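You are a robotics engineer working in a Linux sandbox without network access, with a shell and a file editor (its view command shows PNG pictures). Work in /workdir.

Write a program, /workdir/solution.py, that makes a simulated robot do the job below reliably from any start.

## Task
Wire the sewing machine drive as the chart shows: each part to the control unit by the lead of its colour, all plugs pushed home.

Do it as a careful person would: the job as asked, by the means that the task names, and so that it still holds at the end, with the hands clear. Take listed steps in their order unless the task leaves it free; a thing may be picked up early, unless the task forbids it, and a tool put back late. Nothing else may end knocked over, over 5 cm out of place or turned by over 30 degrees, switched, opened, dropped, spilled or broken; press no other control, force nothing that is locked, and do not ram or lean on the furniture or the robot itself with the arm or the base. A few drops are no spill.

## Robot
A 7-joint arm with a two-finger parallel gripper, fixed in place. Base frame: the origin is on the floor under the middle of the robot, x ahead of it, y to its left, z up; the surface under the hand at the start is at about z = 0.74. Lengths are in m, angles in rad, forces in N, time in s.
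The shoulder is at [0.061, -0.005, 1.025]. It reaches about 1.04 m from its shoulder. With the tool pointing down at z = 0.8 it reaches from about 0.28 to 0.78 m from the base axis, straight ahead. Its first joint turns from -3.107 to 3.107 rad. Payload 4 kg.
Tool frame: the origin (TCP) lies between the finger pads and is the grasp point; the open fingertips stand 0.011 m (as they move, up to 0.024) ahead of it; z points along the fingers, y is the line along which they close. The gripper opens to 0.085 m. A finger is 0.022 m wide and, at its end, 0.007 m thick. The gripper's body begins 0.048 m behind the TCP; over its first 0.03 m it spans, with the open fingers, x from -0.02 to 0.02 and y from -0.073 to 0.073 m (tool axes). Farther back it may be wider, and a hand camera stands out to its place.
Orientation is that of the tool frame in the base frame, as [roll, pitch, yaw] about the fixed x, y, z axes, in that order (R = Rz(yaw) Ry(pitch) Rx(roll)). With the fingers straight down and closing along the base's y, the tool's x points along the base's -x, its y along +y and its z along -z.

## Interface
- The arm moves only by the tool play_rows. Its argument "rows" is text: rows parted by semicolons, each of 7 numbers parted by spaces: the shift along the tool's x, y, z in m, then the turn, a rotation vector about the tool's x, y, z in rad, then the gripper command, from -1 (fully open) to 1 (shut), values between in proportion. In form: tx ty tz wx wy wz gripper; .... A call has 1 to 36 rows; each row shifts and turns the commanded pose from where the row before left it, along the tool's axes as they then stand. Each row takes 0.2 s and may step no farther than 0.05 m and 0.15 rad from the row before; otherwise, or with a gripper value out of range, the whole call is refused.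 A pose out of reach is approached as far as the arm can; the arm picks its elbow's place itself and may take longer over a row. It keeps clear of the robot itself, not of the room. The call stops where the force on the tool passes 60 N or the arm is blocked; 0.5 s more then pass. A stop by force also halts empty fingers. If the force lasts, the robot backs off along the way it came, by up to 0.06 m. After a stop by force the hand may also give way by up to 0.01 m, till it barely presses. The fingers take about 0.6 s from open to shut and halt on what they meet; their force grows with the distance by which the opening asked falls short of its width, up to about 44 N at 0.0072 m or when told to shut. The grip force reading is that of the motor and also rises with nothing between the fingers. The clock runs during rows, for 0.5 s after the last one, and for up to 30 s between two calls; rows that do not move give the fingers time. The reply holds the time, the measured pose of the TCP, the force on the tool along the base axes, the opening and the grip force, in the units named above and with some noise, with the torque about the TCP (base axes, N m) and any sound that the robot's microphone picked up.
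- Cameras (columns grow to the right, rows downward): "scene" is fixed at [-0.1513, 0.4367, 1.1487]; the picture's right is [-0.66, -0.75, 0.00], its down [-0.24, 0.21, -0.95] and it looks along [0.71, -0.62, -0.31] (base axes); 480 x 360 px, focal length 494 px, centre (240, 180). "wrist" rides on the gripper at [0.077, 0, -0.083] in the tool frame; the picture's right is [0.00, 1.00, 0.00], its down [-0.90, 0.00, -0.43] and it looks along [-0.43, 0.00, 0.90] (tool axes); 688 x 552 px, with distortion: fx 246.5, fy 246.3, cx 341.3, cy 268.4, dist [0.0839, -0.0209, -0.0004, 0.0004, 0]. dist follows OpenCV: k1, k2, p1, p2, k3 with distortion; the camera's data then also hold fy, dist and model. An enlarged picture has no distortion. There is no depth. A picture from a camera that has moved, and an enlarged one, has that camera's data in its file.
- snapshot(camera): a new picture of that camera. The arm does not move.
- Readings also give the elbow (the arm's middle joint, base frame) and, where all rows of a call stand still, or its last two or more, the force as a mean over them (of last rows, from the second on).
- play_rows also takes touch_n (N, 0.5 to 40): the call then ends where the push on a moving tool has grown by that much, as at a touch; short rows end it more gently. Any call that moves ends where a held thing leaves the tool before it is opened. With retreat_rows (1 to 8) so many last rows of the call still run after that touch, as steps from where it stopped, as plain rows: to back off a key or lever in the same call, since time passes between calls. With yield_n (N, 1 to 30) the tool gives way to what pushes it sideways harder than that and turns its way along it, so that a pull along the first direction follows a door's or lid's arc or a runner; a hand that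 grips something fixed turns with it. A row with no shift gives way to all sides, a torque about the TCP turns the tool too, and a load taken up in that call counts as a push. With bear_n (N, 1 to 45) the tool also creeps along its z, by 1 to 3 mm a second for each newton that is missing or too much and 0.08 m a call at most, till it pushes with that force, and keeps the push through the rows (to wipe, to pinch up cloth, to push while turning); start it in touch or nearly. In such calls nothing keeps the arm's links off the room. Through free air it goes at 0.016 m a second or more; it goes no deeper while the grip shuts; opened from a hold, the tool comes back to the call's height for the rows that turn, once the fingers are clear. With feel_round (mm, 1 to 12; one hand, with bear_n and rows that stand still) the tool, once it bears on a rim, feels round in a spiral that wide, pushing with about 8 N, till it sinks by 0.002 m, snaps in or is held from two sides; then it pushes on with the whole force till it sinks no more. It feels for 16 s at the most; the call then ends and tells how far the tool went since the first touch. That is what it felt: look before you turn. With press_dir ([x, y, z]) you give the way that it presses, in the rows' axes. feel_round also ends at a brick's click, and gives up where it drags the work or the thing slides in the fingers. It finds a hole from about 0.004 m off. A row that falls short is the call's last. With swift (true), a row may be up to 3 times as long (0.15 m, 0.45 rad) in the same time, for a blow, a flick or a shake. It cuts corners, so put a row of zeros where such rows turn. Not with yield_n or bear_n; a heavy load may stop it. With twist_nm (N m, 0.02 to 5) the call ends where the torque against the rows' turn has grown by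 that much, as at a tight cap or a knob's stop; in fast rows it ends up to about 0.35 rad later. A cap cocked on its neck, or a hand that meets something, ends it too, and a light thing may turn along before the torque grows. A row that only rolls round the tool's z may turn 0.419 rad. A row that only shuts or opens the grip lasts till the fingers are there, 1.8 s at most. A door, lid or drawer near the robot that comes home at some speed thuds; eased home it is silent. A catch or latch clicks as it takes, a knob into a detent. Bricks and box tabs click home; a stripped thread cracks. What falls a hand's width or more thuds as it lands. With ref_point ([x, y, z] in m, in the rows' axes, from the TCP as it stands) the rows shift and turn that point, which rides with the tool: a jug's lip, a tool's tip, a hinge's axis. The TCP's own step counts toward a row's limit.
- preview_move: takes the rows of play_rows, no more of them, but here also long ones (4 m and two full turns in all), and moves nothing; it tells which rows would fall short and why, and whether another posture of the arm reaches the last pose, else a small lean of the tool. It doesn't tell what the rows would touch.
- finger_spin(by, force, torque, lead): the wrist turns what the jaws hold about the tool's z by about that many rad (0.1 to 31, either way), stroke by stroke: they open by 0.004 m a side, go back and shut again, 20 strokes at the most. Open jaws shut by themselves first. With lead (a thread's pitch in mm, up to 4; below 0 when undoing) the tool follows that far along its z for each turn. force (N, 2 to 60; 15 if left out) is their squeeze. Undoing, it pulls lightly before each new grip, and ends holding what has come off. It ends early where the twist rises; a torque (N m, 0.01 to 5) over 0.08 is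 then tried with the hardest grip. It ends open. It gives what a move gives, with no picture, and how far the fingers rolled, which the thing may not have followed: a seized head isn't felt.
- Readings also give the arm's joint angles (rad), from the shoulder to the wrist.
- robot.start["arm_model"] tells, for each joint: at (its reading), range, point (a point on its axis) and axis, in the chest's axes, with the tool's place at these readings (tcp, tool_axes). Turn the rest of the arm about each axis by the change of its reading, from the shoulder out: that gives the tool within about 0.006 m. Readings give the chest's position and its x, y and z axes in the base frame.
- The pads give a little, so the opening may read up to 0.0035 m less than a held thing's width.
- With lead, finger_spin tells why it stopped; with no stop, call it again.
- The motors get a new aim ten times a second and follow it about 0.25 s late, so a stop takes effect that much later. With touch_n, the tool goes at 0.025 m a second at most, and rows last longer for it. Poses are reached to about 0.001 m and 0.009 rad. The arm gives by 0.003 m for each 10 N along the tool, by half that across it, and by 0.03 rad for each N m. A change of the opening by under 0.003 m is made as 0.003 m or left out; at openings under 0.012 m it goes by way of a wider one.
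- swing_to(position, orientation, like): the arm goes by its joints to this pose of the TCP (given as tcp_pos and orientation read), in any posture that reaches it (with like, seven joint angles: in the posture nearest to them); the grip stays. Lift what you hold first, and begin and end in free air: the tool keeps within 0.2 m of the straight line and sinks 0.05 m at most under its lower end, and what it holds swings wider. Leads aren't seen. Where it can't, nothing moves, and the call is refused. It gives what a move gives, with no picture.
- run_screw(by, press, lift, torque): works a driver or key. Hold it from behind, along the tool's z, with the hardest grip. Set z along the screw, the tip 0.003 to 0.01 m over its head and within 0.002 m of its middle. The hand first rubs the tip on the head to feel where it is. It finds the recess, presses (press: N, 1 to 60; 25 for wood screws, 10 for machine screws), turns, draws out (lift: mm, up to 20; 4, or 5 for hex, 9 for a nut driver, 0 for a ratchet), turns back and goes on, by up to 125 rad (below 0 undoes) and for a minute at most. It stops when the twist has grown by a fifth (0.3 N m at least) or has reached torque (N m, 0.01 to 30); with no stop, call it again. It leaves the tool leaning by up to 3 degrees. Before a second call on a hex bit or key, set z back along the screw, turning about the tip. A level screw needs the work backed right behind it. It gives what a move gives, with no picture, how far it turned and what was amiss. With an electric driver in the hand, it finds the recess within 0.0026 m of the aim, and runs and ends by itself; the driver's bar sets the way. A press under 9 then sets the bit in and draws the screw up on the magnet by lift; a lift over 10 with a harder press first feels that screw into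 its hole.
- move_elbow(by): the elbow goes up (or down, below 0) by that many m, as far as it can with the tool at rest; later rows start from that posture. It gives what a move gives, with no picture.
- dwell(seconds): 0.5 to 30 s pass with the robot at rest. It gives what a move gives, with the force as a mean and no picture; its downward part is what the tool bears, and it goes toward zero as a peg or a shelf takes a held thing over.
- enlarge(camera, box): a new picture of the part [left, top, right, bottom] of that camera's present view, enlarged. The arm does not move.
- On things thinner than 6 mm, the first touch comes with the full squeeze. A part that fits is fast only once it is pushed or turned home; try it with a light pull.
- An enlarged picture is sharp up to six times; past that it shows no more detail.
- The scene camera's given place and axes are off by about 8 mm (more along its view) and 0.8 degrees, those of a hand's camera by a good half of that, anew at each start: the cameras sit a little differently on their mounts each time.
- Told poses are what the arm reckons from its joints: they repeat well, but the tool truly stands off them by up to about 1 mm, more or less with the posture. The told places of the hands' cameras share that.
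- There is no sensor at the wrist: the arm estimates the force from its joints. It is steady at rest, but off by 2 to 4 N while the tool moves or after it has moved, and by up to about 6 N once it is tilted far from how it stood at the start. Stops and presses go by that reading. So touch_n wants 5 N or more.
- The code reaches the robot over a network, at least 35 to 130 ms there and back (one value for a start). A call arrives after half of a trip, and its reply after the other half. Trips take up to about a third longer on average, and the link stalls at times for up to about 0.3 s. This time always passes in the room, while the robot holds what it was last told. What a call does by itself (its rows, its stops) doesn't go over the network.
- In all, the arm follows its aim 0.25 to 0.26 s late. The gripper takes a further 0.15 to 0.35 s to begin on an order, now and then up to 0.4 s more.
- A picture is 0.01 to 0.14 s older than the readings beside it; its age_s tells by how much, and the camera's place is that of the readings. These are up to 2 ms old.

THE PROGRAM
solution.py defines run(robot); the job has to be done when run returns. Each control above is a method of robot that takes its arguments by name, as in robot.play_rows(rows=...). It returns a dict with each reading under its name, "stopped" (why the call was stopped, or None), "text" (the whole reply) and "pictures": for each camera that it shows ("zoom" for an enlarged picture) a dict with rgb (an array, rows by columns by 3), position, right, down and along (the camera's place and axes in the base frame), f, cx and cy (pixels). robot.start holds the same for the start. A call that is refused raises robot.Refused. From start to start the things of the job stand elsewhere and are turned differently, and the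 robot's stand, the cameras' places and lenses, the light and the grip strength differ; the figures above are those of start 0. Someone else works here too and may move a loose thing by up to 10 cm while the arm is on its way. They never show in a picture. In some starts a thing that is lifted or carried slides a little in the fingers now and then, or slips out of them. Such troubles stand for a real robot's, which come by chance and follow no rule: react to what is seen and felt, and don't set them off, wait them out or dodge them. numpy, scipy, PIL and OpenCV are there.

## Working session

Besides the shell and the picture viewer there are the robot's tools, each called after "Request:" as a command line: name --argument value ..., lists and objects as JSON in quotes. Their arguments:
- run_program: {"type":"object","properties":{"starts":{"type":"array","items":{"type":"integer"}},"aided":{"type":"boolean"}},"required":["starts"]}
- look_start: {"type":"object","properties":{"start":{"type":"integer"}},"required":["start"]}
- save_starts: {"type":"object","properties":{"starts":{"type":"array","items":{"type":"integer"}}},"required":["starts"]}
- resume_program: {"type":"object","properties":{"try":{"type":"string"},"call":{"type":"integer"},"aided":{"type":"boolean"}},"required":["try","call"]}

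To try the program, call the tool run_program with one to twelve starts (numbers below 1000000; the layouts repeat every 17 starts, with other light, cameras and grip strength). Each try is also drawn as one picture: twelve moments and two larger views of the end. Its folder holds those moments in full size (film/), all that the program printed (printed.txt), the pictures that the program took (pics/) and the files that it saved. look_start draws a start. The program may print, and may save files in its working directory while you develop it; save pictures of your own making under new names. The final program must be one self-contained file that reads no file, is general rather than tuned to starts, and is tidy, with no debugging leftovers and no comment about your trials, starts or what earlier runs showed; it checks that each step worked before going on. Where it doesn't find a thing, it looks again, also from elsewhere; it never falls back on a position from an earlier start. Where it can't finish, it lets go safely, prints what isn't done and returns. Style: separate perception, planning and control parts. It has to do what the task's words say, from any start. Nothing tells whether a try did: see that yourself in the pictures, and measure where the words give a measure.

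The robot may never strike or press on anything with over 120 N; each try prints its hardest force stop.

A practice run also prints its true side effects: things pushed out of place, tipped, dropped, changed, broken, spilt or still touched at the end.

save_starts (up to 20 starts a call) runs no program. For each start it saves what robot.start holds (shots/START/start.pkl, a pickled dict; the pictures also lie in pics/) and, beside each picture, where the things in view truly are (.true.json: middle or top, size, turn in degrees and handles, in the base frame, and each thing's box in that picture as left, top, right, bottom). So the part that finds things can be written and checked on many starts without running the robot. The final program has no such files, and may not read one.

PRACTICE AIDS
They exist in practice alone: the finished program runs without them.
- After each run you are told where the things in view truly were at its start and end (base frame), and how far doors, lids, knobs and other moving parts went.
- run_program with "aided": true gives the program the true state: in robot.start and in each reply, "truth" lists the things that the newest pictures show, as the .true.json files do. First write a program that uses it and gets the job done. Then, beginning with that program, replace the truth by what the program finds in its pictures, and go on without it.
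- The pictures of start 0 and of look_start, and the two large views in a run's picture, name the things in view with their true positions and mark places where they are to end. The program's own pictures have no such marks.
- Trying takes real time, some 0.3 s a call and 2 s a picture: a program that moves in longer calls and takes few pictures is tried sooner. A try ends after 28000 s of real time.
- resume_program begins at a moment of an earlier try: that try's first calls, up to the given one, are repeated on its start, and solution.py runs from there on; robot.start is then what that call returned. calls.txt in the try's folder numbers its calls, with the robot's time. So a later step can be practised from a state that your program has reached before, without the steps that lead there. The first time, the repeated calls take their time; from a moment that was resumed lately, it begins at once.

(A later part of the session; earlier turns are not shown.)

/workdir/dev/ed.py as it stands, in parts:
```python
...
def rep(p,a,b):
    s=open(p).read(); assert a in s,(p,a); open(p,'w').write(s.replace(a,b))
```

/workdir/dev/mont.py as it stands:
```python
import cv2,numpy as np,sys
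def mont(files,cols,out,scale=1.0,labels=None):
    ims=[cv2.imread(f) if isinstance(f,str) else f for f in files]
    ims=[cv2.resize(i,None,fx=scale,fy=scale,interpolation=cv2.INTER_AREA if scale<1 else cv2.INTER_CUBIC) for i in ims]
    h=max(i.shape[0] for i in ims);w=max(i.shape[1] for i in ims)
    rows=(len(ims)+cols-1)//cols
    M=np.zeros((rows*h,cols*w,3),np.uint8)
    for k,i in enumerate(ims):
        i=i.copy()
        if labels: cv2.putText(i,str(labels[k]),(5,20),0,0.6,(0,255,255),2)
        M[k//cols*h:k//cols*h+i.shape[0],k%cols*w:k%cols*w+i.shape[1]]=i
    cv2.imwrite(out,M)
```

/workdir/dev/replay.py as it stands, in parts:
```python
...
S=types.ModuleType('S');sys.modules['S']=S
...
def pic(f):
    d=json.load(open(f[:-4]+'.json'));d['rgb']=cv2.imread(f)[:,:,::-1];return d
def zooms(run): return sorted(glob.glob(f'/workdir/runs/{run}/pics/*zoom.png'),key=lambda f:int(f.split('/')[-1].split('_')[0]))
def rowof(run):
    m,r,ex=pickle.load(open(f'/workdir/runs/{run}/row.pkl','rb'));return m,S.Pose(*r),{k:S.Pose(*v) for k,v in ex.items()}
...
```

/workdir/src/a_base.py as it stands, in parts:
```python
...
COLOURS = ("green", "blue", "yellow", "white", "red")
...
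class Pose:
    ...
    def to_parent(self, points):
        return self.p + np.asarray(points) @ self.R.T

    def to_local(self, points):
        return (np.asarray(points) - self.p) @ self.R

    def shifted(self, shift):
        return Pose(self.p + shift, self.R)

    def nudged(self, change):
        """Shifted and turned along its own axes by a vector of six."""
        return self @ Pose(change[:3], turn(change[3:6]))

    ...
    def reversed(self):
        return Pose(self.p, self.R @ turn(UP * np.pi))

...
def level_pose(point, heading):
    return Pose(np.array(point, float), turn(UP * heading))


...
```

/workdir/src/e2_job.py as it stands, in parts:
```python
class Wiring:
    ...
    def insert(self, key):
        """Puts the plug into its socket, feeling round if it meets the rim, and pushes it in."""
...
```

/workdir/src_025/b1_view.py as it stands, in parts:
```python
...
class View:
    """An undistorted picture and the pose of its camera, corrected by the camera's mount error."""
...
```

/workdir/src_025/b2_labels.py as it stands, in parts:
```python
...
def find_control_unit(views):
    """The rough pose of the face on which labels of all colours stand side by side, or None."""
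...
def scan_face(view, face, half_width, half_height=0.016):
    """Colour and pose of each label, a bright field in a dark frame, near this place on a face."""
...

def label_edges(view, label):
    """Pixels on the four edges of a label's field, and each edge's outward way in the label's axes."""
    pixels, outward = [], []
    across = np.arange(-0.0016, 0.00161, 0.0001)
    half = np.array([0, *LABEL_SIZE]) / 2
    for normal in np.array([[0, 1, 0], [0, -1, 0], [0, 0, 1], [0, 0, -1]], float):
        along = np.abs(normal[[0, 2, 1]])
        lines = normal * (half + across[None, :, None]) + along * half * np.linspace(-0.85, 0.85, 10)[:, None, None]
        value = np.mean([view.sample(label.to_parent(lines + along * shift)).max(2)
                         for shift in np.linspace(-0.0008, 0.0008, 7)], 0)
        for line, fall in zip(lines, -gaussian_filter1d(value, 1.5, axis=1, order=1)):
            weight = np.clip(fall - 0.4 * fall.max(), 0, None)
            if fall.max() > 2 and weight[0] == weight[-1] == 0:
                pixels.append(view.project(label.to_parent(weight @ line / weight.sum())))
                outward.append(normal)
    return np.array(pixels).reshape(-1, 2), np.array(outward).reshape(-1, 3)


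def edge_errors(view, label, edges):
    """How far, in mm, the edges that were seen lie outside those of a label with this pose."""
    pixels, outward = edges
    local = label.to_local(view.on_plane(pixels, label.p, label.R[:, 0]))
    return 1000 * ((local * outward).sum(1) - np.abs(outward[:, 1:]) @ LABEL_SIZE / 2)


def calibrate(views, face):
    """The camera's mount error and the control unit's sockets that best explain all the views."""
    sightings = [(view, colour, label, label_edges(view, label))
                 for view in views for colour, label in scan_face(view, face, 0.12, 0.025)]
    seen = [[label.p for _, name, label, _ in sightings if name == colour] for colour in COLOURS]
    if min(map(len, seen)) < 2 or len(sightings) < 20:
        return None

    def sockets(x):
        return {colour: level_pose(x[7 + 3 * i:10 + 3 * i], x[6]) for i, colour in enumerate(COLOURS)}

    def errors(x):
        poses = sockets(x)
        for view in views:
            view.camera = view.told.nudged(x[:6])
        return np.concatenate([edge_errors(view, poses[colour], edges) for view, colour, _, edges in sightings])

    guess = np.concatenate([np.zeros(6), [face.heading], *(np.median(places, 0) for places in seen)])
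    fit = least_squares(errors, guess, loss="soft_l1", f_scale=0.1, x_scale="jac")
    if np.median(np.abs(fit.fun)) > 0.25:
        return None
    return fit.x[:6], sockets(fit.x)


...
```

```bash
cd /workdir && cat src/b3_plugs.py
```

```text
# --------------------------------------------------------------------------------------------
# Perception: the plugs
#
# A plug's pose lies in the middle of its body, with x towards the tip and y along its width.
# --------------------------------------------------------------------------------------------

def plug_likeness(view, colour, centres, headings):
    """For each centre and heading, how much the picture looks like a plug that lies there."""
    own = view.leads[colour]
    maybe = np.maximum(own, 0.5 * np.max([view.leads[other] for other in COLOURS if other != colour], 0))
    end, side = BODY_LENGTH / 2, BODY_WIDTH[colour] / 2
    axes = Rotation.from_rotvec(headings[:, None] * UP).as_matrix()

    def look(layer, places, height=0.0):
        offsets = np.einsum("hij,pj->hpi", axes, [[x, y, height] for x, y in places])
        return view.sample(centres[:, None, None] + offsets, layer)

    def beyond(places):
        return np.minimum(look(own, places, BODY_HEIGHT / 2), look(own, places, -BODY_HEIGHT / 2)).mean(-1)

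    body = look(maybe, [(x, y * (side - 0.0015)) for x in np.linspace(-0.012, 0.012, 5) for y in (-1, 0, 1)])
    tail = look(maybe, [(-end - back, 0) for back in (0.004, 0.009, 0.015)])
    flanks = beyond([(x, y * (side + 0.002)) for x in (-0.01, 0, 0.01) for y in (-1, 1)])
    front = beyond([(end + 0.002, -0.005), (end + 0.002, 0.005), (end + 0.016, 0)])
    shoulders = beyond([(-end - 0.004, y * 0.0065) for y in (-1, 1)])
    return body.mean(-1) + 0.4 * tail.mean(-1) - 0.5 * flanks - 0.5 * front - 0.3 * shoulders


def spot_plugs(view, colour, grid, most=3):
    """Likeness and rough pose of the plugs on a level grid of points 1 mm apart, best first."""
    thick = cv2.blur(view.sample(grid, view.leads[colour]) * view.shows(grid), (11, 11))[::2, ::2]
    order = np.argsort(-thick, axis=None)[:min(1500, (thick > 0.5).sum())]
    if not len(order):
        return []
    centres = grid[::2, ::2].reshape(-1, 3)[order]
    headings = np.radians(np.arange(0, 360, 7.5))
    likeness = plug_likeness(view, colour, centres, headings)
    plugs = []
    while len(plugs) < most and likeness.max() > 0.85:
        place, way = np.unravel_index(likeness.argmax(), likeness.shape)
        plug = level_pose(centres[place], headings[way])
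        plugs.append((likeness.max(), plug))
        along, across, _ = np.abs(plug.to_local(centres)).T
        likeness[(along < 0.024) & (across < 0.0105)] = 0
    return plugs


def level_grid(frame, xs, ys, height=BODY_HEIGHT / 2):
    """Points 1 mm apart in the ranges of a level frame, at this height above the table."""
    x, y = np.meshgrid(np.arange(*xs, 0.001), np.arange(*ys, 0.001), indexing="ij")
    return frame.to_parent(np.stack([x, y, np.full_like(x, TABLE_Z + height - frame.p[2])], -1))


@cache
def plug_surface(colour):
    """Points on the rounded body and on the cone behind it."""
    quarter = np.linspace(0, np.pi / 2, 4)
    corner = np.array([[np.cos(a) * np.cos(b), np.sin(a) * np.cos(b), np.sin(b)] for a in quarter for b in quarter])
    half = np.array([BODY_LENGTH, BODY_WIDTH[colour], BODY_HEIGHT]) / 2
    body = ((half - CORNER_RADIUS + CORNER_RADIUS * corner) * CORNERS[:, None]).reshape(-1, 3)
    cone = [[-half[0] - back, radius * np.cos(a), radius * np.sin(a)]
            for back, radius in zip((0, CONE_LENGTH), CONE_RADII) for a in np.radians(np.arange(0, 360, 15))]
    return body, np.array(cone)


def outline(view, colour, plug):
    """Points of the plug, in its own frame, on its outline in this view, and the outward normals there."""
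    parts = plug_surface(colour)
    pixels = [view.project(plug.to_parent(part)).astype(np.float32) for part in parts]
    hulls = [cv2.convexHull(part, returnPoints=False)[:, 0] for part in pixels]
    points, normals = [], []
    for this, other in ((0, 1), (1, 0)):
        ring = np.append(hulls[this], hulls[this][0])
        sides = np.diff(pixels[this][ring], axis=0)
        lengths = np.linalg.norm(sides, axis=1) + 1e-6
        marks = np.append(0, np.cumsum(lengths))
        for mark in np.linspace(0, marks[-1], (80, 30)[this], endpoint=False):
            i = np.searchsorted(marks, mark, "right") - 1
            share = (mark - marks[i]) / lengths[i]
            pixel = pixels[this][ring[i]] + share * sides[i]
            if cv2.pointPolygonTest(pixels[other][hulls[other]], pixel.tolist(), True) < -2:
                points.append((1 - share) * parts[this][ring[i]] + share * parts[this][ring[i + 1]])
                normals.append(sides[i, ::-1] * [1, -1] / lengths[i])
    return np.array(points), np.array(normals)


def match_outline(view, colour, plug, reach):
    """Looks across the outline for the place where the plug's colour ends."""
    points, normals = outline(view, colour, plug)
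    pixels = view.project(plug.to_parent(points))
    scale = view.focal / view.camera.to_local(plug.p)[2]
    step = max(0.35, 0.00006 * scale)
    offsets = np.arange(-reach * scale / step - 8, reach * scale / step + 9) * step
    lines = pixels[:, None] + offsets[None, :, None] * normals[:, None]
    shifts = [normals[:, None, ::-1] * [1, -1] * 3 * step * k for k in (-1, 0, 1)]
    rgb, match = (np.mean([read_pixels(layer, lines + shift) for shift in shifts], 0)
                  for layer in (view.rgb, view.leads[colour]))
    change = np.linalg.norm(gaussian_filter1d(rgb, 2, axis=1, order=1), axis=2)
    strength = change[:, 8:-8] * np.clip(match[:, 2:-14] - match[:, 14:-2], 0, 1)
    window = strength.argmax(1)[:, None] + np.arange(3, 14)
    weights = np.take_along_axis(change, window, 1)
    weights = np.clip(weights - 0.5 * weights.max(1, keepdims=True), 1e-9, None)
    edges = pixels + normals * ((weights * offsets[window]).sum(1) / weights.sum(1))[:, None]
    found = (strength.max(1) > 0.8) & view.shows(plug.to_parent(points))
    return points[found], normals[found] / scale, edges[found], len(points)


def fit_plug(views, colour, guess, slack, reaches=(0.003, 0.0015, 0.0008, 0.0004)):
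    """The pose whose outline fits the views, and the least share of the outline that a view bears out.

    slack tells how far the pose is likely to be from the guess, along and about the guess's axes:
    as six numbers, or as rows of six if the plug can only move in some ways. The camera's places
    may disagree a little between the views.
    """
    ways = np.diag(slack) if np.ndim(slack) == 1 else np.array(slack)

    def poses(x):
        plug = guess.nudged(x[:len(ways)] @ ways)
        return [plug] + [plug.shifted(0.0004 * shift) for shift in x[len(ways):].reshape(-1, 3)]

    def gaps(x):
        return [((view.project(plug.to_parent(points)) - edges) * normals).sum(1)
                for view, plug, (points, normals, edges, _) in zip(views, poses(x), matches)]

    def errors(x, scale):
        misfit = np.concatenate(gaps(x)) / scale
        return np.append(np.sign(misfit) * np.sqrt(np.log1p(misfit ** 2)), x)

    change = np.zeros(len(ways) + 3 * len(views) - 3)
    for reach in reaches:
        matches = [match_outline(view, colour, plug, reach) for view, plug in zip(views, poses(change))]
        change = least_squares(errors, change, x_scale="jac", max_nfev=15, args=(0.2 * reach,)).x
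    support = min(np.sum(np.abs(gap) < 0.00035) / match[3] for gap, match in zip(gaps(change), matches))
    return poses(change)[0], support


def is_seated(view, plug, seated):
    """Whether this rough find is really one of the plugs in the sockets, seen against the table."""
    for other in seated:
        along, across, _ = other.to_local(view.on_plane(view.project(plug.p), other.p, UP))
        if -0.028 < along < 0.04 and abs(across) < (0.018 if along > 0.01 else 0.008):
            return True
    return False


def plug_near(view, colour, guess, seated, radius=0.035):
    """The rough pose of the loose plug that this view shows nearest to the guess, or None."""
    grid = level_grid(level_pose(guess.p, guess.heading), (-radius, radius), (-radius, radius), guess.p[2] - TABLE_Z)
    found = [(likeness, plug) for likeness, plug in spot_plugs(view, colour, grid)
             if likeness > 1.0 and not is_seated(view, plug, seated)]

    def doubt(item):
        likeness, plug = item
        return np.linalg.norm(plug.p - guess.p) + 0.01 * abs(wrap(plug.heading - guess.heading)) - 0.06 * likeness

    return min(found, key=doubt)[1] if found else None


def crossing_point(views, points):
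    """The point nearest to the lines of sight through these points."""
    sights = [(point - view.camera.p) / np.linalg.norm(point - view.camera.p) for view, point in zip(views, points)]
    across = [np.eye(3) - np.outer(sight, sight) for sight in sights]
    return np.linalg.solve(sum(across), sum(matrix @ point for matrix, point in zip(across, points)))


def measure_plug(views, colour, guess, seated):
    """The full pose of a lying plug from two close views, or None if they don't agree on it."""
    starts = [guess.p]
    other = plug_near(views[1], colour, guess, seated)
    if other is not None:
        starts.append(crossing_point(views, [guess.p, other.p]))
    fits = []
    for roll in np.radians([0, 90, 45, -45] if colour in FLAT_TIPPED else [0, 45]):
        if all(support < 0.85 for _, support in fits):
            fits += [fit_plug(views, colour, Pose(start, guess.R).rolled(roll), [0.01, 0.01, 0.004, 0.2, 0.15, 0.2])
                     for start in starts]
    plug, support = max(fits, key=lambda fit: fit[1])
    log("   measure", colour, np.array([fit[1] for fit in fits]).round(2), plug.p, np.degrees(Rotation.from_matrix(plug.R).as_euler("xyz")).round(1))
    return plug if support > 0.35 else None


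def held_edges(view, colour, plug, roll):
    """The edges that show between the fingers: for each, points in the plug's frame and normals in the picture."""
    rolling = turn([roll, 0, 0])
    points, normals = outline(view, colour, plug.rolled(roll))
    points = points @ rolling.T
    on_cone = points[:, 0] < -BODY_LENGTH / 2 - 0.001
    left = points[:, 1] > 0
    front, back = normals[:, 1] > 0.5, (normals[:, 1] < -0.5) & ~on_cone
    flanks = on_cone & (np.abs(normals[:, 1]) < 0.5)
    edges = [(points[part], normals[part]) for kind in (front, back, flanks) for part in (kind & left, kind & ~left)]
    angles = np.radians(np.linspace(35, 145, 10))
    arc = np.stack([np.zeros(10), np.cos(angles), np.sin(angles)], 1)
    ridge = np.linspace([0.0006, 0.004, BODY_HEIGHT / 2 - 0.0006], [0.0006, -0.004, BODY_HEIGHT / 2 - 0.0006], 10)
    for line in (arc * CONE_RADII[0], arc * CONE_RADII[1] - [CONE_LENGTH + 0.0007, 0, 0], ridge @ rolling.T):
        line = line - [BODY_LENGTH / 2, 0, 0]
        along = np.gradient(view.project(plug.to_parent(line)), axis=0)
        edges.append((line, along[:, ::-1] * [1, -1] / np.linalg.norm(along, axis=1, keepdims=True)))
    return [(points, normals) for points, normals in edges if len(points)]


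def edge_slopes(view):
    """The slopes of brightness and hue to the right and downward, scaled so that any clear edge reaches 1."""
    shades = np.log(view.rgb + 10) @ np.float32([[0.33, 0.33, 0.33], [2, 0, -2], [-1, 2, -1]]).T
    slopes = np.array([gaussian_filter(shades, (2.5, 2.5, 0), order=order) for order in ((0, 1, 0), (1, 0, 0))])
    steepness = np.sqrt((slopes ** 2).sum((0, 3)))
    return slopes / (cv2.dilate(steepness, disc(9)) + 1.5 * np.median(steepness))[..., None]


def measure_held_plug(looks, colour, expected, roll):
    """The pose of the plug in the tool's frame, or None if it is gone or has shifted too far.

    Each look is a view and the tool's pose in it; edges of the background don't recur in the next.
    The pads leave the plug free only to slide and pitch, and its distance from the camera doesn't show.
    """
    sight = expected.to_local(CAMERA_PLACE)
    x, _, z = sight / np.linalg.norm(sight)
    slides, sides, pitches = (grid.ravel() for grid in np.meshgrid(
        np.arange(-60, 61) * 0.00012, np.arange(-2, 3) * 0.00025, np.radians(np.arange(-30, 31))))
    shifts = np.stack([z * slides, sides, -x * slides], 1)
    turns = Rotation.from_rotvec(pitches[:, None] * [0, 1, 0]).as_matrix()
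    scores = []
    for view, tool in looks:
        guess, slopes = tool @ expected, edge_slopes(view)
        for points, normals in held_edges(view, colour, guess, roll):
            pixels = view.project(guess.to_parent(np.einsum("nij,pj->npi", turns, points) + shifts[:, None]))
            across = sum(read_pixels(slope, pixels) * part[:, None] for slope, part in zip(slopes, normals.T))
            scores.append(np.linalg.norm(across.mean(1), axis=1))
    score = np.mean(scores, 0) - 10 * np.abs(slides) - 0.15 * np.abs(pitches)
    best = score.argmax()
    log("   held %.2f" % score[best], "slide %.1f side %.1f pitch %.0f" % (slides[best] * 1000, sides[best] * 1000, np.degrees(pitches[best])), "roll %.0f" % np.degrees(roll), "|", *expected.p.round(5), *Rotation.from_matrix(expected.R).as_rotvec().round(4))
    steady = abs(slides[best]) < 0.004 and abs(pitches[best]) < 0.2
    measure_held_plug.last = expected @ Pose(shifts[best], turns[best]), score[best], slides[best], pitches[best]
    return expected @ Pose(shifts[best], turns[best]) if steady and score[best] > 0.3 else None


def measure_gap(view, colour, socket):
    """How far the plug in this socket stands out from home, or None if there is none."""
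    home = seated_pose(realigned(view, socket))
    rolls, play = ([0], 0.02) if colour in FLAT_TIPPED else (np.radians([0, -30, 30]), 0.15)
    slack = [0.01, 0.0004, 0.0002, play, 0.01, 0.03]
    fits = [fit_plug([view], colour, home.rolled(roll).shifted(-out * home.R[:, 0]), slack)
            for out in (0, 0.005, 0.01) for roll in rolls]
    plug, support = max(fits, key=lambda fit: fit[1])
    log("   gap 0 %.2f" % support, (home.to_local(plug.p) * 1000).round(1), "roll %.0f" % np.degrees(plug.roll))
    return -home.to_local(plug.p)[0] if support > 0.3 else None


def cable_start(plug):
    """The pose, headed along the cable, where it leaves the plug."""
    return level_pose(plug.to_parent([-BODY_LENGTH / 2 - CONE_LENGTH, 0, 0]), plug.heading + np.pi)


def cable_spots(view, colour, around):
    """Poses on the table behind the straight stretches of this cable near a place, headed about like that place."""
    grid = level_grid(around, (-0.035, 0.035), (-0.035, 0.035), CABLE_WIDTH / 2)[::2, ::2].reshape(-1, 3)
    centres = grid[view.sample(grid, view.leads[colour]) * view.shows(grid) > 0.5]
    headings = around.heading + np.radians(np.arange(-90, 90, 7.5))
    axes = Rotation.from_rotvec(headings[:, None] * UP).as_matrix()

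    def along(side):
        offsets = np.einsum("hij,pj->hpi", axes, [[x, side, 0] for x in np.linspace(-0.009, 0.009, 7)])
        return view.sample(centres[:, None, None] + offsets, view.leads[colour]).mean(-1)

    spots = []
    if len(centres):
        likeness = (along(-0.001) + along(0.001) - along(-0.0045) - along(0.0045)) / 2
        while likeness.max() > 0.7:
            place, way = np.unravel_index(likeness.argmax(), likeness.shape)
            spots.append(level_pose(centres[place], headings[way]))
            likeness[np.linalg.norm(centres - centres[place], axis=1) < 0.006] = 0
    return spots


def at_cable_height(views, colour, spot):
    """The spot of the first view, moved up its line of sight to where the second view shows the cable, or None."""
    sight = views[0].camera.p - spot.p
    rises = np.arange(-0.016, 0.076, 0.002)
    points = spot.p + rises[:, None] * sight / sight[2]
    stretches = points[:, None] + np.linspace(-0.006, 0.006, 5)[:, None] * spot.R[:, 0]
    match = (views[1].sample(stretches, views[1].leads[colour]) * views[1].shows(stretches)).mean(1)
    runs, count = label(match > 0.6)
    for run in range(1, count + 1):
        point = points[runs == run].mean(0)
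        if point[2] > TABLE_Z - 0.005 and np.ptp(rises[runs == run]) < 0.04:
            return Pose(point, spot.R) if point[2] > TABLE_Z + 0.008 else spot
    return None


def follow_line(worth, start, headings, stride, most_steps):
    """The best smooth way over a picture of what each pixel is worth, as rows of column, row and heading."""
    bends = np.linspace(-0.45, 0.45, 9)
    ways = np.array([[[*start, heading]] for heading in headings])
    scores = peaks = np.zeros(len(ways))
    best, best_score = ways[0], 0
    while len(ways) and ways.shape[1] <= most_steps:
        heads = (ways[:, -1, 2:] + bends).ravel()
        parents = np.repeat(np.arange(len(ways)), len(bends))
        places = ways[parents, -1, :2] + stride * np.stack([np.cos(heads), np.sin(heads)], 1)
        scores = scores[parents] + read_pixels(worth, places[None])[0] - 1.5 * np.tile(bends, len(ways)) ** 2
        peaks, states = np.maximum(peaks[parents], scores), np.column_stack([places, heads])
        order = np.argsort(-scores)
        order = order[np.sort(np.unique(np.round(states[order] / [2, 2, 0.15]), axis=0, return_index=True)[1])]
        order = order[scores[order] > peaks[order] - 2][:200]
        ways, scores, peaks = np.hstack([ways[parents[order]], states[order, None]]), scores[order], peaks[order]
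        if len(ways) and scores[0] > best_score:
            best, best_score = ways[0], scores[0]
    return best


class Survey:
    """A map of the table in front of the devices, with the loose plugs on it."""

    DEPTHS, SIDES, STRIDE = (-0.40, 0.0), (-0.65, 0.65), 0.004

    def __init__(self, views, row, filled):
        self.views, self.row = views, row
        self.grid = level_grid(row, self.DEPTHS, self.SIDES, 0.003)
        distances = [np.where(view.shows(self.grid), np.linalg.norm(self.grid - view.camera.p, axis=2), np.inf)
                     for view in views]
        nearest, seen = np.argmin(distances, 0), np.isfinite(np.min(distances, 0))

        def stitch(layers):
            return seen & (np.choose(nearest, [v.sample(self.grid, layer) for v, layer in zip(views, layers)]) > 0.5)

        self.bare = stitch([view.bare for view in views])
        self.leads = {colour: stitch([view.leads[colour] for view in views]) for colour in COLOURS}
        self.edge = self.DEPTHS[0] + 0.001 * np.argmax(self.bare.sum(1) > 0.5 * np.maximum(seen.sum(1), 200))
        self.on_table = row.to_local(self.grid)[..., 0] > self.edge + 0.008
        self.plugs = {colour: self._plugs(views, colour, filled) for colour in COLOURS}
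        self.pieces = {colour: self._pieces(colour) for colour in COLOURS}
        self.over = {colour: self._lying_over(colour) for colour in COLOURS}

    def _plugs(self, views, colour, filled):
        seated = [seated_pose(socket) for (name, _), socket in filled.items() if name == colour]
        grid = level_grid(self.row, (self.edge + (0.004 if colour == "white" else -0.02), 0.0), self.SIDES)
        found = []
        for view in views if len(seated) < 2 else []:
            for likeness, rough in spot_plugs(view, colour, grid, 4):
                if likeness < 1.05 or is_seated(view, rough, seated):
                    continue
                if view.shows(rough.to_parent(CORNERS * [0.025, 0.01, 0.007])).all():
                    plug, support = fit_plug([view], colour, rough, [0.01, 0.01, 0.0003, 0.03, 0.03, 0.3])
                    found.append((likeness + support, plug))
        plugs = []
        for rating, plug in sorted(found, key=lambda item: -item[0]):
            if rating > 1.45 and all(np.linalg.norm(plug.p - other.p) > 0.012 for other in plugs):
                plugs.append(level_pose(plug.p, plug.heading))
        return plugs[:2 - len(seated)]

    def _pieces(self, colour):
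        """The stretches of a lead that show on the table, without fringes and specks."""
        solid = cv2.morphologyEx((self.leads[colour] & self.on_table).astype(np.uint8), cv2.MORPH_OPEN, disc(3))
        count, parts, stats, _ = cv2.connectedComponentsWithStats(solid)
        return [parts == part for part in range(1, count) if np.hypot(*stats[part, 2:4]) > 28]

    def _lying_over(self, colour):
        """The colours of the leads that cross on top of this one, and so cut it in two."""
        between = sum(cv2.dilate(piece.astype(np.uint8), disc(17)) for piece in self.pieces[colour]) > 1
        return {other for other in COLOURS
                if other != colour and sum((between & piece).sum() for piece in self.pieces[other]) > 6}

    def pixels(self, points):
        """The map's column and row at these points."""
        return (self.row.to_local(points)[..., 1::-1] - [self.SIDES[0], self.DEPTHS[0]]) * 1000

    def room(self, points):
        """How far the bare table reaches round these points."""
        return read_pixels(cv2.distanceTransform(self.bare.astype(np.uint8), cv2.DIST_L2, 5), self.pixels(points)) / 1000

    def trace(self, colour, start, spread=0.4):
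        """Poses a stride apart along a lead from the start on, straight through crossings, as far as it shows.

        A raised cable jumps where two views meet, so each view in turn is used for all that it shows.
        """
        across = self.row.heading + np.pi / 2
        headings = across - start.heading + np.arange(-spread, spread + 0.1, 0.2)
        ways = []
        for view in sorted(self.views, key=lambda view: np.linalg.norm(view.camera.p - start.p))[:2]:
            shown = view.shows(self.grid)
            layers = {name: np.where(shown, view.sample(self.grid, view.leads[name]), layer) * self.on_table
                      for name, layer in self.leads.items()}
            worth = gaussian_filter(np.maximum(layers[colour], 0.5 * sum(layers.values())), 1.2) - 0.5
            worth[[0, -1]] = worth[:, [0, -1]] = -1
            origin = self.pixels(view.on_plane(view.project(start.p), self.grid[0, 0], UP))
            ways.append(follow_line(worth, origin, headings, self.STRIDE * 1000, CABLE_LENGTH / self.STRIDE))
        way = ways[1] if len(ways[1]) > len(ways[0]) + 5 else ways[0]
        return [level_pose(self.grid[0, 0] + self.row.R @ [line, column, 0] / 1000, across - heading)
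                for column, line, heading in way]

    def loose_end(self, colour, anchor):
        """The course of a lead whose loose plug doesn't show, from where it vanishes, and how much of it is hidden there."""
        if anchor is not None:
            course = self.trace(colour, cable_start(anchor))
        elif self.pieces[colour]:
            points = self.grid[cv2.erode(max(self.pieces[colour], key=np.sum).astype(np.uint8), disc(3)) > 0]
            course = self.trace(colour, level_pose(points[len(points) // 2], 0), np.pi)
            course = self.trace(colour, course[-1].reversed())
        else:
            return [], 0.0
        hidden = CABLE_LENGTH + BODY_LENGTH - len(course) * self.STRIDE
        return [pose.reversed() for pose in course[::-1]], hidden / (2 if anchor is None else 1)
```

```bash
cd /workdir && cat dev/replay.py dev/t21.py dev/t22.py dev/ed.py dev/b.sh dev/brief.py; ls runs | tail -40; df -h /workdir | tail -1
```

```text
import sys,glob,json,pickle,cv2,numpy as np,types
sys.path.insert(0,'/workdir/dev')
from mont import mont
np.set_printoptions(suppress=True,linewidth=220,precision=4)
S=types.ModuleType('S');sys.modules['S']=S
exec(compile(''.join(open(f).read() for f in sorted(glob.glob('/workdir/src/[a-z]*.py'))),'S','exec'),S.__dict__)
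def pic(f):
    d=json.load(open(f[:-4]+'.json'));d['rgb']=cv2.imread(f)[:,:,::-1];return d
def zooms(run): return sorted(glob.glob(f'/workdir/runs/{run}/pics/*zoom.png'),key=lambda f:int(f.split('/')[-1].split('_')[0]))
def rowof(run):
    m,r,ex=pickle.load(open(f'/workdir/runs/{run}/row.pkl','rb'));return m,S.Pose(*r),{k:S.Pose(*v) for k,v in ex.items()}
def truth(st):
    T={}
    for c in('wrist','scene'):
        for t in json.load(open(f'/workdir/shots/{st}/pics/000_{c}.true.json'))['things']:
            if 'plug' in t['name']: T[(t['name'].split()[0],tuple(t['centre']))]=t['yaw']+90
    return T
def draw(im,v,colour,plug,col=(255,255,0)):
    pts,_=S.outline(v,colour,plug)
    for p in v.project(plug.to_parent(pts)): cv2.circle(im,tuple(np.round(p).astype(int)),1,col,-1)
def bgr(v): return np.ascontiguousarray(v.rgb[:,:,::-1].astype(np.uint8))
from replay import *
Z=zooms('027_start56');m=np.zeros(6)
print(len(Z))
i=0
while i<len(Z)-1:
    face=S.find_control_unit([S.View(pic(Z[i]),m),S.View(pic(Z[i+1]),m)]);i+=2
    print(i,face and (face.p,np.degrees(face.heading)))
    if face is None: continue
    vs=[S.View(pic(z),m) for z in Z[i:i+8]];i+=8
    for v in vs: print('  ',[(c[0],*(face.to_local(l.p)[1:]*1000).round().astype(int).tolist()) for c,l in S.scan_face(v,face,0.12,0.025)])
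    print(S.calibrate(vs,face) is not None)
from replay import *
ims=[]
for run in ('027_start56','025_start5'):
    Z=zooms(run);m=np.zeros(6)
    face=S.find_control_unit([S.View(pic(Z[0]),m),S.View(pic(Z[1]),m)]);print(face.p,np.degrees(face.heading))
    for z in (Z[2],Z[6],Z[9]):
        v=S.View(pic(z),m)
        pts=S.face_points(face,np.arange(0.13,-0.13,-0.0004),np.arange(0.04,-0.04,-0.0004))
        ims.append(np.ascontiguousarray(v.sample(pts)[:,:,::-1].astype(np.uint8)))
    for d in (-0.02,-0.01,0,0.01,0.02,0.03):
        f=face.shifted(d*face.R[:,0]);print(d,[len(S.scan_face(S.View(pic(z),m),f,0.12,0.025)) for z in Z[2:10]])
print(rowof('025_start5')[1].p,rowof('025_start5')[0])
cv2.imwrite('m1.png',np.hstack([np.vstack(ims[:3]),np.vstack(ims[3:])]))
def sub(p,a,b,new):
    s=open(p).read(); i=s.index(a); j=s.index(b,i) if b else len(s)
    open(p,'w').write(s[:i]+new+s[j:])
def rep(p,a,b):
    s=open(p).read(); assert a in s,(p,a); open(p,'w').write(s.replace(a,b))
#!/bin/bash
# compact briefs
for r in "$@"; do python /workdir/dev/brief.py $r | sed -E 's/STOP\(changed[^)]*\)/S/g; s/STOP\(it sank[^)]*\)[^)]*\)/sank/g; s/slide \S+/sl/; s/(green|blue|yellow|white|red)-/\U&/; s/GREEN-/g/;s/BLUE-/b/;s/YELLOW-/y/;s/WHITE-/w/;s/RED-/r/; s/cable trail (\S+) beyond (\S+) height (\S+)/C(\1,\2,h\3)/; s/^(m[0-9]+) p([0-9]+)/\1p\2/' | cut -c1-230 | tr '\n' ';'; echo; done
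import sys,re
# one line for each step; plain successes are cut short
for run in sys.argv[1:]:
    print('==',run); steps=[]; cur=None; pic=0; mp=-1
    for l in open(f'/workdir/runs/{run}/log.txt'):
        l=re.sub(r' +',' ',l.strip())
        m=re.match(r'\[pic (\d+)',l)
        if m: pic=int(m.group(1)); continue
        m=re.match(r'map (\d+)',l)
        if m: mp=int(m.group(1)); continue
        if l.startswith('STEP'):
            k=re.findall(r"'(\w+)'",l); cur=['m%d p%d %s-%s'%(mp,pic+1,k[0],k[1][0])]; steps.append(cur); continue
        if cur is None or l.startswith(('survey','order')): continue
        if l.startswith('measure'):
            s=max(map(float,re.search(r'\[(.*?)\]',l).group(1).split()))
            if s<0.5: cur.append('meas%.2f'%s)
        elif l.startswith('grasp'):
            m=re.match(r'grasp cost (\d+) direct (\w)',l); cur.append(('g' if m.group(2)=='T' else 'IND')+m.group(1))
        elif l.startswith('held'):
            m=re.match(r'held ([\d.]+).*slide (\S+) side \S+ pitch (\S+)',l)
            if float(m.group(1))<0.4 or abs(float(m.group(2)))>2.7 or abs(float(m.group(3)))>6: cur.append('[p%d]held%s,%s,%s'%(pic,*m.groups()))
        elif l.startswith('push '): cur.append('F%s'%max([int(x.split(':')[1]) for x in l.split('/')[0].split()[1:]] or [0]))
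        elif l.startswith('pushed'): cur[-1]+='s'*('SNAP' in l)
        elif l.startswith('behind'): cur.append('B%.1f%s'%(float(l.split()[1])*1000,'s'*('SNAP' in l)))
        elif l.startswith(('touch','width')): pass
        elif l.startswith('feel'): cur.append('feel')
        elif l.startswith('gap'):
            m=re.match(r'gap 0 ([\d.]+) \[ ?(\S+)',l); cur.append('%.1f'%-float(m.group(2))+('?' if float(m.group(1))<0.45 else ''))
        elif l.startswith('RESULT'): cur.append('|')
        elif l.startswith('stop:'):
            if 'changed by as' not in l or '[' in l: cur.append('STOP(%s)'%re.sub(r'stopped in row \d+: |;.*','',l[6:]).replace('the force on the tool ','')[:30])
        elif l.startswith('SETBACK'): cur.append('[p%d]!%s'%(pic,re.sub(r'stopped in row \d+: |;.*','',l[8:]).replace('the force on the tool ','')[:28]))
        elif l.startswith('put down'): cur.append('put')
        elif l.startswith('low carry'): cur.append('low')
        else: cur.append(l[:60])
    for s in steps: print(' '.join(s))
016_start8
017_start0
017_start13
018_start13
019_start0
019_start13
019_start4
020_start0
020_start13
020_start4
021_start4
022_start4
023_start1
023_start10
023_start2
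023_start3
023_start4
023_start7
024_start12
024_start14
024_start15
024_start5
024_start6
024_start9
025_start11
025_start12
025_start16
025_start5
025_start8
025_start9
026_start11
026_start12
026_start3
026_start4
027_start51
027_start52
027_start53
027_start56
027_start57
027_start58
/dev/vda        252G  4.9G   77G   6% /
```

```bash
cd /workdir && cp -r src src_027 && python - <<'E'
import sys; sys.path.insert(0,'dev')
from ed import *
p='src/b2_labels.py'
rep(p,'''def label_edges(view, label):''','''def scan_rough_face(view, face):
    """The labels by colour on a face whose depth is only roughly known, at the depth that shows the most."""
    best = {}
    for depth in sorted(np.arange(-5, 6) * 0.006, key=abs):
        if len(best) < len(COLOURS):
            best = max(best, dict(reversed(scan_face(view, face.shifted(depth * face.R[:, 0]), 0.12, 0.028))), key=len)
    return best


def label_edges(view, label):''')
rep(p,'''for view in views for colour, label in scan_face(view, face, 0.12, 0.025)]''','''for view in views for colour, label in scan_rough_face(view, face).items()]''')
E
cat > dev/t23.py <<'E'
from replay import *
import os,time
for run in sys.argv[1:]:
    Z=zooms(run);m=np.zeros(6)
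    i=0
    while i<len(Z)-1:
        face=S.find_control_unit([S.View(pic(Z[i]),m),S.View(pic(Z[i+1]),m)]);i+=2
        if face is not None: break
    vs=[S.View(pic(z),m) for z in Z[i:i+8]]
    t=time.time()
    n=[len(S.scan_rough_face(v,face)) for v in vs]
    r=S.calibrate(vs,face)
    ref=rowof(run) if os.path.exists(f'/workdir/runs/{run}/row.pkl') else None
    out=[run,i,''.join(map(str,n)),'%.1fs'%(time.time()-t)]
    if r:
        mid=np.mean([s.p for s in r[1].values()],0)
        out+=['face off',(face.to_local(mid)*1000).round(),round(np.degrees(r[1]['red'].heading-face.heading),1)]
        if ref: out+=['dm',(np.abs(r[0]-ref[0])*1000).round(2).max()]
    else: out+=['NONE']
    print(*out,flush=True)
E
cd dev && python t23.py $(ls ../runs | grep -E '^02[3-7]_')
```

```text
023_start1 2 55555555 0.8s face off [-3.  1. -1.] -0.7 dm 0.06
023_start10 2 55555555 0.9s face off [-7. -7. -0.] -0.3 dm 4.73
023_start2 2 55545555 1.3s face off [ 6. -6. -1.] -0.5 dm 0.05
023_start3 2 55555555 0.8s face off [ 3. -3. -1.] -1.0 dm 0.05
023_start4 2 55555555 0.7s face off [-1.  2.  0.] -0.2 dm 0.02
023_start7 2 55555555 1.0s face off [4. 4. 1.] -1.2 dm 6.48
024_start12 2 55555555 0.7s face off [ 4.  1. -1.] -0.2 dm 0.02
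024_start14 2 55555555 1.3s face off [-9. -4. -1.] 2.0 dm 13.96
024_start15 2 55555555 0.7s face off [ 2. -3. -1.] -0.4 dm 0.07
024_start5 2 55545455 1.4s face off [-6. -7. -0.] 0.4 dm 1.59
024_start6 2 55555555 0.8s face off [-1. -4.  0.] -0.4 dm 0.78
024_start9 2 55545555 1.0s face off [ 0. -4. -1.] 0.2 dm 3.26
025_start11 2 55545555 1.4s face off [ 8. -3.  0.] 0.4 dm 1.07
025_start12 2 55555555 0.7s face off [ 4.  1. -1.] -0.2 dm 0.07
025_start16 2 55545555 1.1s face off [ 2. -1. -1.] 1.3 dm 0.01
025_start5 2 55545455 1.6s face off [-6. -7. -0.] 0.6 dm 2.85
025_start8 2 55555555 0.7s face off [-3.  2. -1.] 0.2 dm 0.01
025_start9 2 55545555 1.0s face off [ 0. -4. -1.] 0.4 dm 2.77
026_start11 2 55545555 1.3s face off [ 8. -3.  0.] 0.3 dm 1.96
026_start12 2 55555555 0.7s face off [ 4.  1. -1.] -0.2 dm 0.42
026_start3 2 55555555 0.8s face off [ 3. -3. -1.] -0.9 dm 0.03
026_start4 2 55555555 0.6s face off [-1.  2. -0.] -0.1 dm 0.03
027_start51 2 55555555 0.7s face off [ 3. -5. -0.] 0.1 dm 0.04
027_start52 2 55555555 0.7s face off [-4.  5. -1.] 0.2 dm 0.04
027_start53 2 55555555 1.1s NONE
027_start56 2 55545555 1.7s face off [-8. -6. -0.] -0.7
027_start57 2 55555555 0.7s face off [ 1.  1. -1.] 1.2 dm 0.06
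027_start58 2 55555555 0.8s face off [-3. -1. -0.] -0.4 dm 0.56
```

```bash
cd /workdir/dev && cat > t24.py <<'E'
from replay import *
import os,time
from scipy.optimize import least_squares
def fitall(views,sightings,guess):
    def sockets(x): return {colour: S.level_pose(x[7 + 3 * i:10 + 3 * i], x[6]) for i, colour in enumerate(S.COLOURS)}
    def errors(x):
        poses = sockets(x)
        for view in views: view.camera = view.told.nudged(x[:6])
        return np.concatenate([S.edge_errors(view, poses[colour], edges) for view, colour, edges in sightings])
    fit = least_squares(errors, guess, loss="soft_l1", f_scale=0.1, x_scale="jac")
    errors(fit.x)
    return fit,sockets(fit.x)
for run in sys.argv[1:]:
    Z=zooms(run);m=np.zeros(6)
    face=S.find_control_unit([S.View(pic(Z[0]),m),S.View(pic(Z[1]),m)])
    vs=[S.View(pic(z),m) for z in Z[2:10]]
    si=[(v,c,l) for v in vs for c,l in S.scan_rough_face(v,face).items()]
    guess=np.concatenate([np.zeros(6), [face.heading], *(np.median([l.p for _,n,l in si if n==c],0) for c in S.COLOURS)])
    sg=[(v,c,S.label_edges(v,l)) for v,c,l in si]
    print(run, 'ref',(rowof(run)[0]*1000).round(1) if os.path.exists(f'/workdir/runs/{run}/row.pkl') else '')
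    for k in range(3):
        fit,so=fitall(vs,sg,guess);guess=fit.x
        print('   ',k,(fit.x[:6]*1000).round(1),'n',len(fit.fun),'med %.3f p90 %.3f'%(np.median(abs(fit.fun)),np.percentile(abs(fit.fun),90)),fit.nfev,fit.status)
        sg=[(v,c,S.label_edges(v,so[c])) for v in vs for c in S.COLOURS]
E
python t24.py 024_start14 023_start7 023_start10 027_start53 025_start5 027_start56 026_start3
```

```text
024_start14 ref [ -5.1   1.5   7.5   7.3   9.7 -17.3]
    0 [ -5.2   1.6   7.5   6.1  12.2 -31.3] n 1593 med 0.197 p90 0.776 21 2
    1 [ -5.2   1.6   7.5   6.   12.2 -30.4] n 1591 med 0.194 p90 0.761 5 2
    2 [ -5.2   1.6   7.5   6.   12.2 -30.4] n 1591 med 0.194 p90 0.761 3 2
023_start7 ref [ 5.5  2.7 -5.6  1.1 -8.5  9.6]
    0 [  6.3   2.6  -5.3   0.3 -12.   16.1] n 1595 med 0.185 p90 1.143 25 2
    1 [  6.9   2.4  -5.2  -0.5 -13.9  19.8] n 1535 med 0.193 p90 0.896 6 2
    2 [  6.9   2.4  -5.3  -0.5 -14.1  20. ] n 1527 med 0.196 p90 0.896 4 2
023_start10 ref [-1.6 -3.9  4.8 -3.8 -5.2 -1.8]
    0 [-1.1 -2.8  4.3 -1.  -8.3  3. ] n 1600 med 0.081 p90 0.382 23 2
    1 [-1.1 -2.8  4.3 -1.  -8.3  2.9] n 1600 med 0.081 p90 0.383 4 2
    2 [-1.1 -2.8  4.3 -1.  -8.3  2.9] n 1600 med 0.081 p90 0.382 3 2
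027_start53 ref [  3.9  -1.   -2.2 -13.7 -10.4  26.5]
    0 [  3.6  -0.4  -2.2 -12.4 -10.   35.4] n 1600 med 0.273 p90 0.818 21 2
    1 [  3.5  -0.5  -2.2 -12.5  -9.9  35.8] n 1600 med 0.272 p90 0.816 4 2
    2 [  3.5  -0.5  -2.2 -12.5  -9.9  35.8] n 1600 med 0.273 p90 0.815 3 2
025_start5 ref [-4.  -0.6  6.3 -0.   2.6 -7.4]
    0 [ -4.4  -0.8   6.2   0.8   3.6 -10.2] n 1497 med 0.107 p90 0.316 22 2
    1 [ -4.4  -0.7   6.3   1.2   4.  -10.8] n 1560 med 0.105 p90 0.345 5 4
    2 [ -4.4  -0.7   6.3   1.2   3.9 -10.8] n 1560 med 0.105 p90 0.348 3 2
027_start56 ref 
    0 [ 1.4 -3.3 13.7  5.7  1.4  3.6] n 1557 med 0.074 p90 0.222 26 2
    1 [ 1.4 -3.3 13.7  5.7  1.4  3.1] n 1575 med 0.076 p90 0.224 4 2
    2 [ 1.4 -3.3 13.7  5.7  1.4  3.1] n 1575 med 0.075 p90 0.225 3 2
026_start3 ref [ 0.9  3.6  1.4  5.  -5.2 11.3]
    0 [ 0.9  3.5  1.4  5.  -5.2 11.3] n 1598 med 0.118 p90 0.545 21 2
    1 [ 0.9  3.6  1.4  5.  -5.2 11.3] n 1598 med 0.118 p90 0.540 4 2
    2 [ 1.   3.6  1.4  5.  -5.2 11.3] n 1598 med 0.118 p90 0.539 3 2
```

```bash
cd /workdir/dev && cat > t25.py <<'E'
from replay import *
import os,time
from scipy.optimize import least_squares
def fitall(views,sightings,guess,face,rot):
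    n=len(views)
    def sockets(x):
        f=S.level_pose(face.to_parent([x[6],0,x[7]]),face.heading+x[8])
        return {c: f.shifted(f.R[:,1]*x[9+i]) for i,c in enumerate(S.COLOURS)}
    def errors(x):
        poses = sockets(x)
        for i,view in enumerate(views):
            d=x[14+6*i:20+6*i]
            view.camera = view.told.nudged(x[:6]).nudged(np.append(np.zeros(3),d[3:]*rot)).shifted(d[:3]*0.0005)
        e=np.concatenate([S.edge_errors(view, poses[colour], edges) for view, colour, edges in sightings])/0.05
        return np.concatenate([np.sign(e)*np.sqrt(2*(np.sqrt(1+e*e)-1))*0.3,x[14:]])
    fit = least_squares(errors, guess, x_scale="jac")
    errors(fit.x)
    so=sockets(fit.x)
    e=np.concatenate([S.edge_errors(view, so[colour], edges) for view, colour, edges in sightings])
    return fit,so,e
for run in sys.argv[1:]:
    Z=zooms(run);m=np.zeros(6)
    face=S.find_control_unit([S.View(pic(Z[0]),m),S.View(pic(Z[1]),m)])
    vs=[S.View(pic(z),m) for z in Z[2:10]]
    si=[(v,c,l) for v in vs for c,l in S.scan_rough_face(v,face).items()]
    guess=np.concatenate([np.zeros(9), [np.median([face.to_local(l.p)[1] for _,n,l in si if n==c]) for c in S.COLOURS],np.zeros(48)])
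    sg=[(v,c,S.label_edges(v,l)) for v,c,l in si]
    print(run, 'ref',(rowof(run)[0]*1000).round(1) if os.path.exists(f'/workdir/runs/{run}/row.pkl') else '')
    for rot in (1e-6,0.001):
        fit,so,e=fitall(vs,sg,guess,face,rot)
        print('   ',rot,(fit.x[:6]*1000).round(1),'med %.3f p90 %.3f'%(np.median(abs(e)),np.percentile(abs(e),90)),fit.nfev,'z %.4f'%so['red'].p[2],(np.diff(fit.x[9:14])*1000).round(2),'shift',np.abs(fit.x[14:].reshape(-1,6)*[.5,.5,.5,rot*1e3,rot*1e3,rot*1e3]).max(0).round(1))
E
python t25.py 024_start14 023_start7 023_start10 027_start53 025_start5 027_start56 026_start3
```

```text
024_start14 ref [ -5.1   1.5   7.5   7.3   9.7 -17.3]
    1e-06 [ -4.3   0.7   7.3   3.1   6.1 -15.1] med 0.042 p90 0.102 27 z 0.7812 [-41.91 -41.88 -41.79 -41.77] shift [0.4 0.3 0.4 0.  0.  0. ]
    0.001 [ -4.2   0.5   7.1   1.7   5.3 -14.4] med 0.037 p90 0.093 29 z 0.7813 [-41.93 -41.91 -41.82 -41.8 ] shift [0.3 0.3 0.4 1.  0.4 0.8]
023_start7 ref [ 5.5  2.7 -5.6  1.1 -8.5  9.6]
    1e-06 [ 3.7  2.8 -5.4  0.5 -0.5 -1.6] med 0.042 p90 0.098 23 z 0.7827 [-41.92 -41.89 -41.8  -41.79] shift [0.9 0.5 0.8 0.  0.  0. ]
    0.001 [ 4.1  2.7 -5.5 -0.2 -2.1 -1. ] med 0.031 p90 0.087 28 z 0.7827 [-41.91 -41.9  -41.82 -41.83] shift [0.9 0.4 0.4 1.2 0.9 0.7]
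023_start10 ref [-1.6 -3.9  4.8 -3.8 -5.2 -1.8]
    1e-06 [-1.  -2.7  4.4 -0.2 -8.1  2. ] med 0.029 p90 0.083 27 z 0.7816 [-42.09 -42.1  -42.04 -42.03] shift [0.2 0.2 0.5 0.  0.  0. ]
    0.001 [-1.1 -2.6  4.6  0.2 -7.8  2.1] med 0.026 p90 0.082 31 z 0.7815 [-42.1  -42.1  -42.03 -42.02] shift [0.2 0.2 0.5 0.7 0.3 0.3]
027_start53 ref [  3.9  -1.   -2.2 -13.7 -10.4  26.5]
    1e-06 [  1.7   0.4  -2.  -10.8  -0.4   5.4] med 0.037 p90 0.112 28 z 0.7819 [-42.03 -42.05 -41.96 -41.96] shift [0.8 0.6 0.6 0.  0.  0. ]
    0.001 [  2.3   0.2  -1.8 -11.7  -2.8   7.3] med 0.027 p90 0.086 26 z 0.7818 [-42.04 -42.06 -41.99 -41.98] shift [0.6 0.6 0.4 1.  1.2 1.6]
025_start5 ref [-4.  -0.6  6.3 -0.   2.6 -7.4]
    1e-06 [-3.  -0.6  6.5  1.8 -2.1 -2.5] med 0.050 p90 0.119 29 z 0.7815 [-41.8  -41.84 -41.74 -41.74] shift [0.3 0.2 0.3 0.  0.  0. ]
    0.001 [-3.1 -0.7  6.3  0.7 -1.4 -3. ] med 0.047 p90 0.116 31 z 0.7817 [-41.82 -41.87 -41.76 -41.76] shift [0.3 0.2 0.2 0.6 0.4 0.7]
027_start56 ref 
    1e-06 [ 1.4 -2.9 14.   7.1  1.9  4.5] med 0.045 p90 0.116 28 z 0.7817 [-41.75 -41.8  -41.69 -41.69] shift [0.3 0.1 0.2 0.  0.  0. ]
    0.001 [ 1.5 -3.1 13.7  5.5  1.2  4.8] med 0.040 p90 0.110 25 z 0.7818 [-41.77 -41.83 -41.73 -41.73] shift [0.2 0.1 0.2 0.7 0.4 0.7]
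026_start3 ref [ 0.9  3.6  1.4  5.  -5.2 11.3]
    1e-06 [ 1.   2.9  1.2  2.5 -5.5  6.3] med 0.043 p90 0.102 21 z 0.7810 [-41.84 -41.83 -41.75 -41.74] shift [0.2 0.2 0.4 0.  0.  0. ]
    0.001 [ 1.3  2.6  0.9  0.6 -7.1  7.7] med 0.033 p90 0.088 20 z 0.7812 [-41.88 -41.87 -41.8  -41.79] shift [0.2 0.1 0.3 0.8 0.7 1.4]
```

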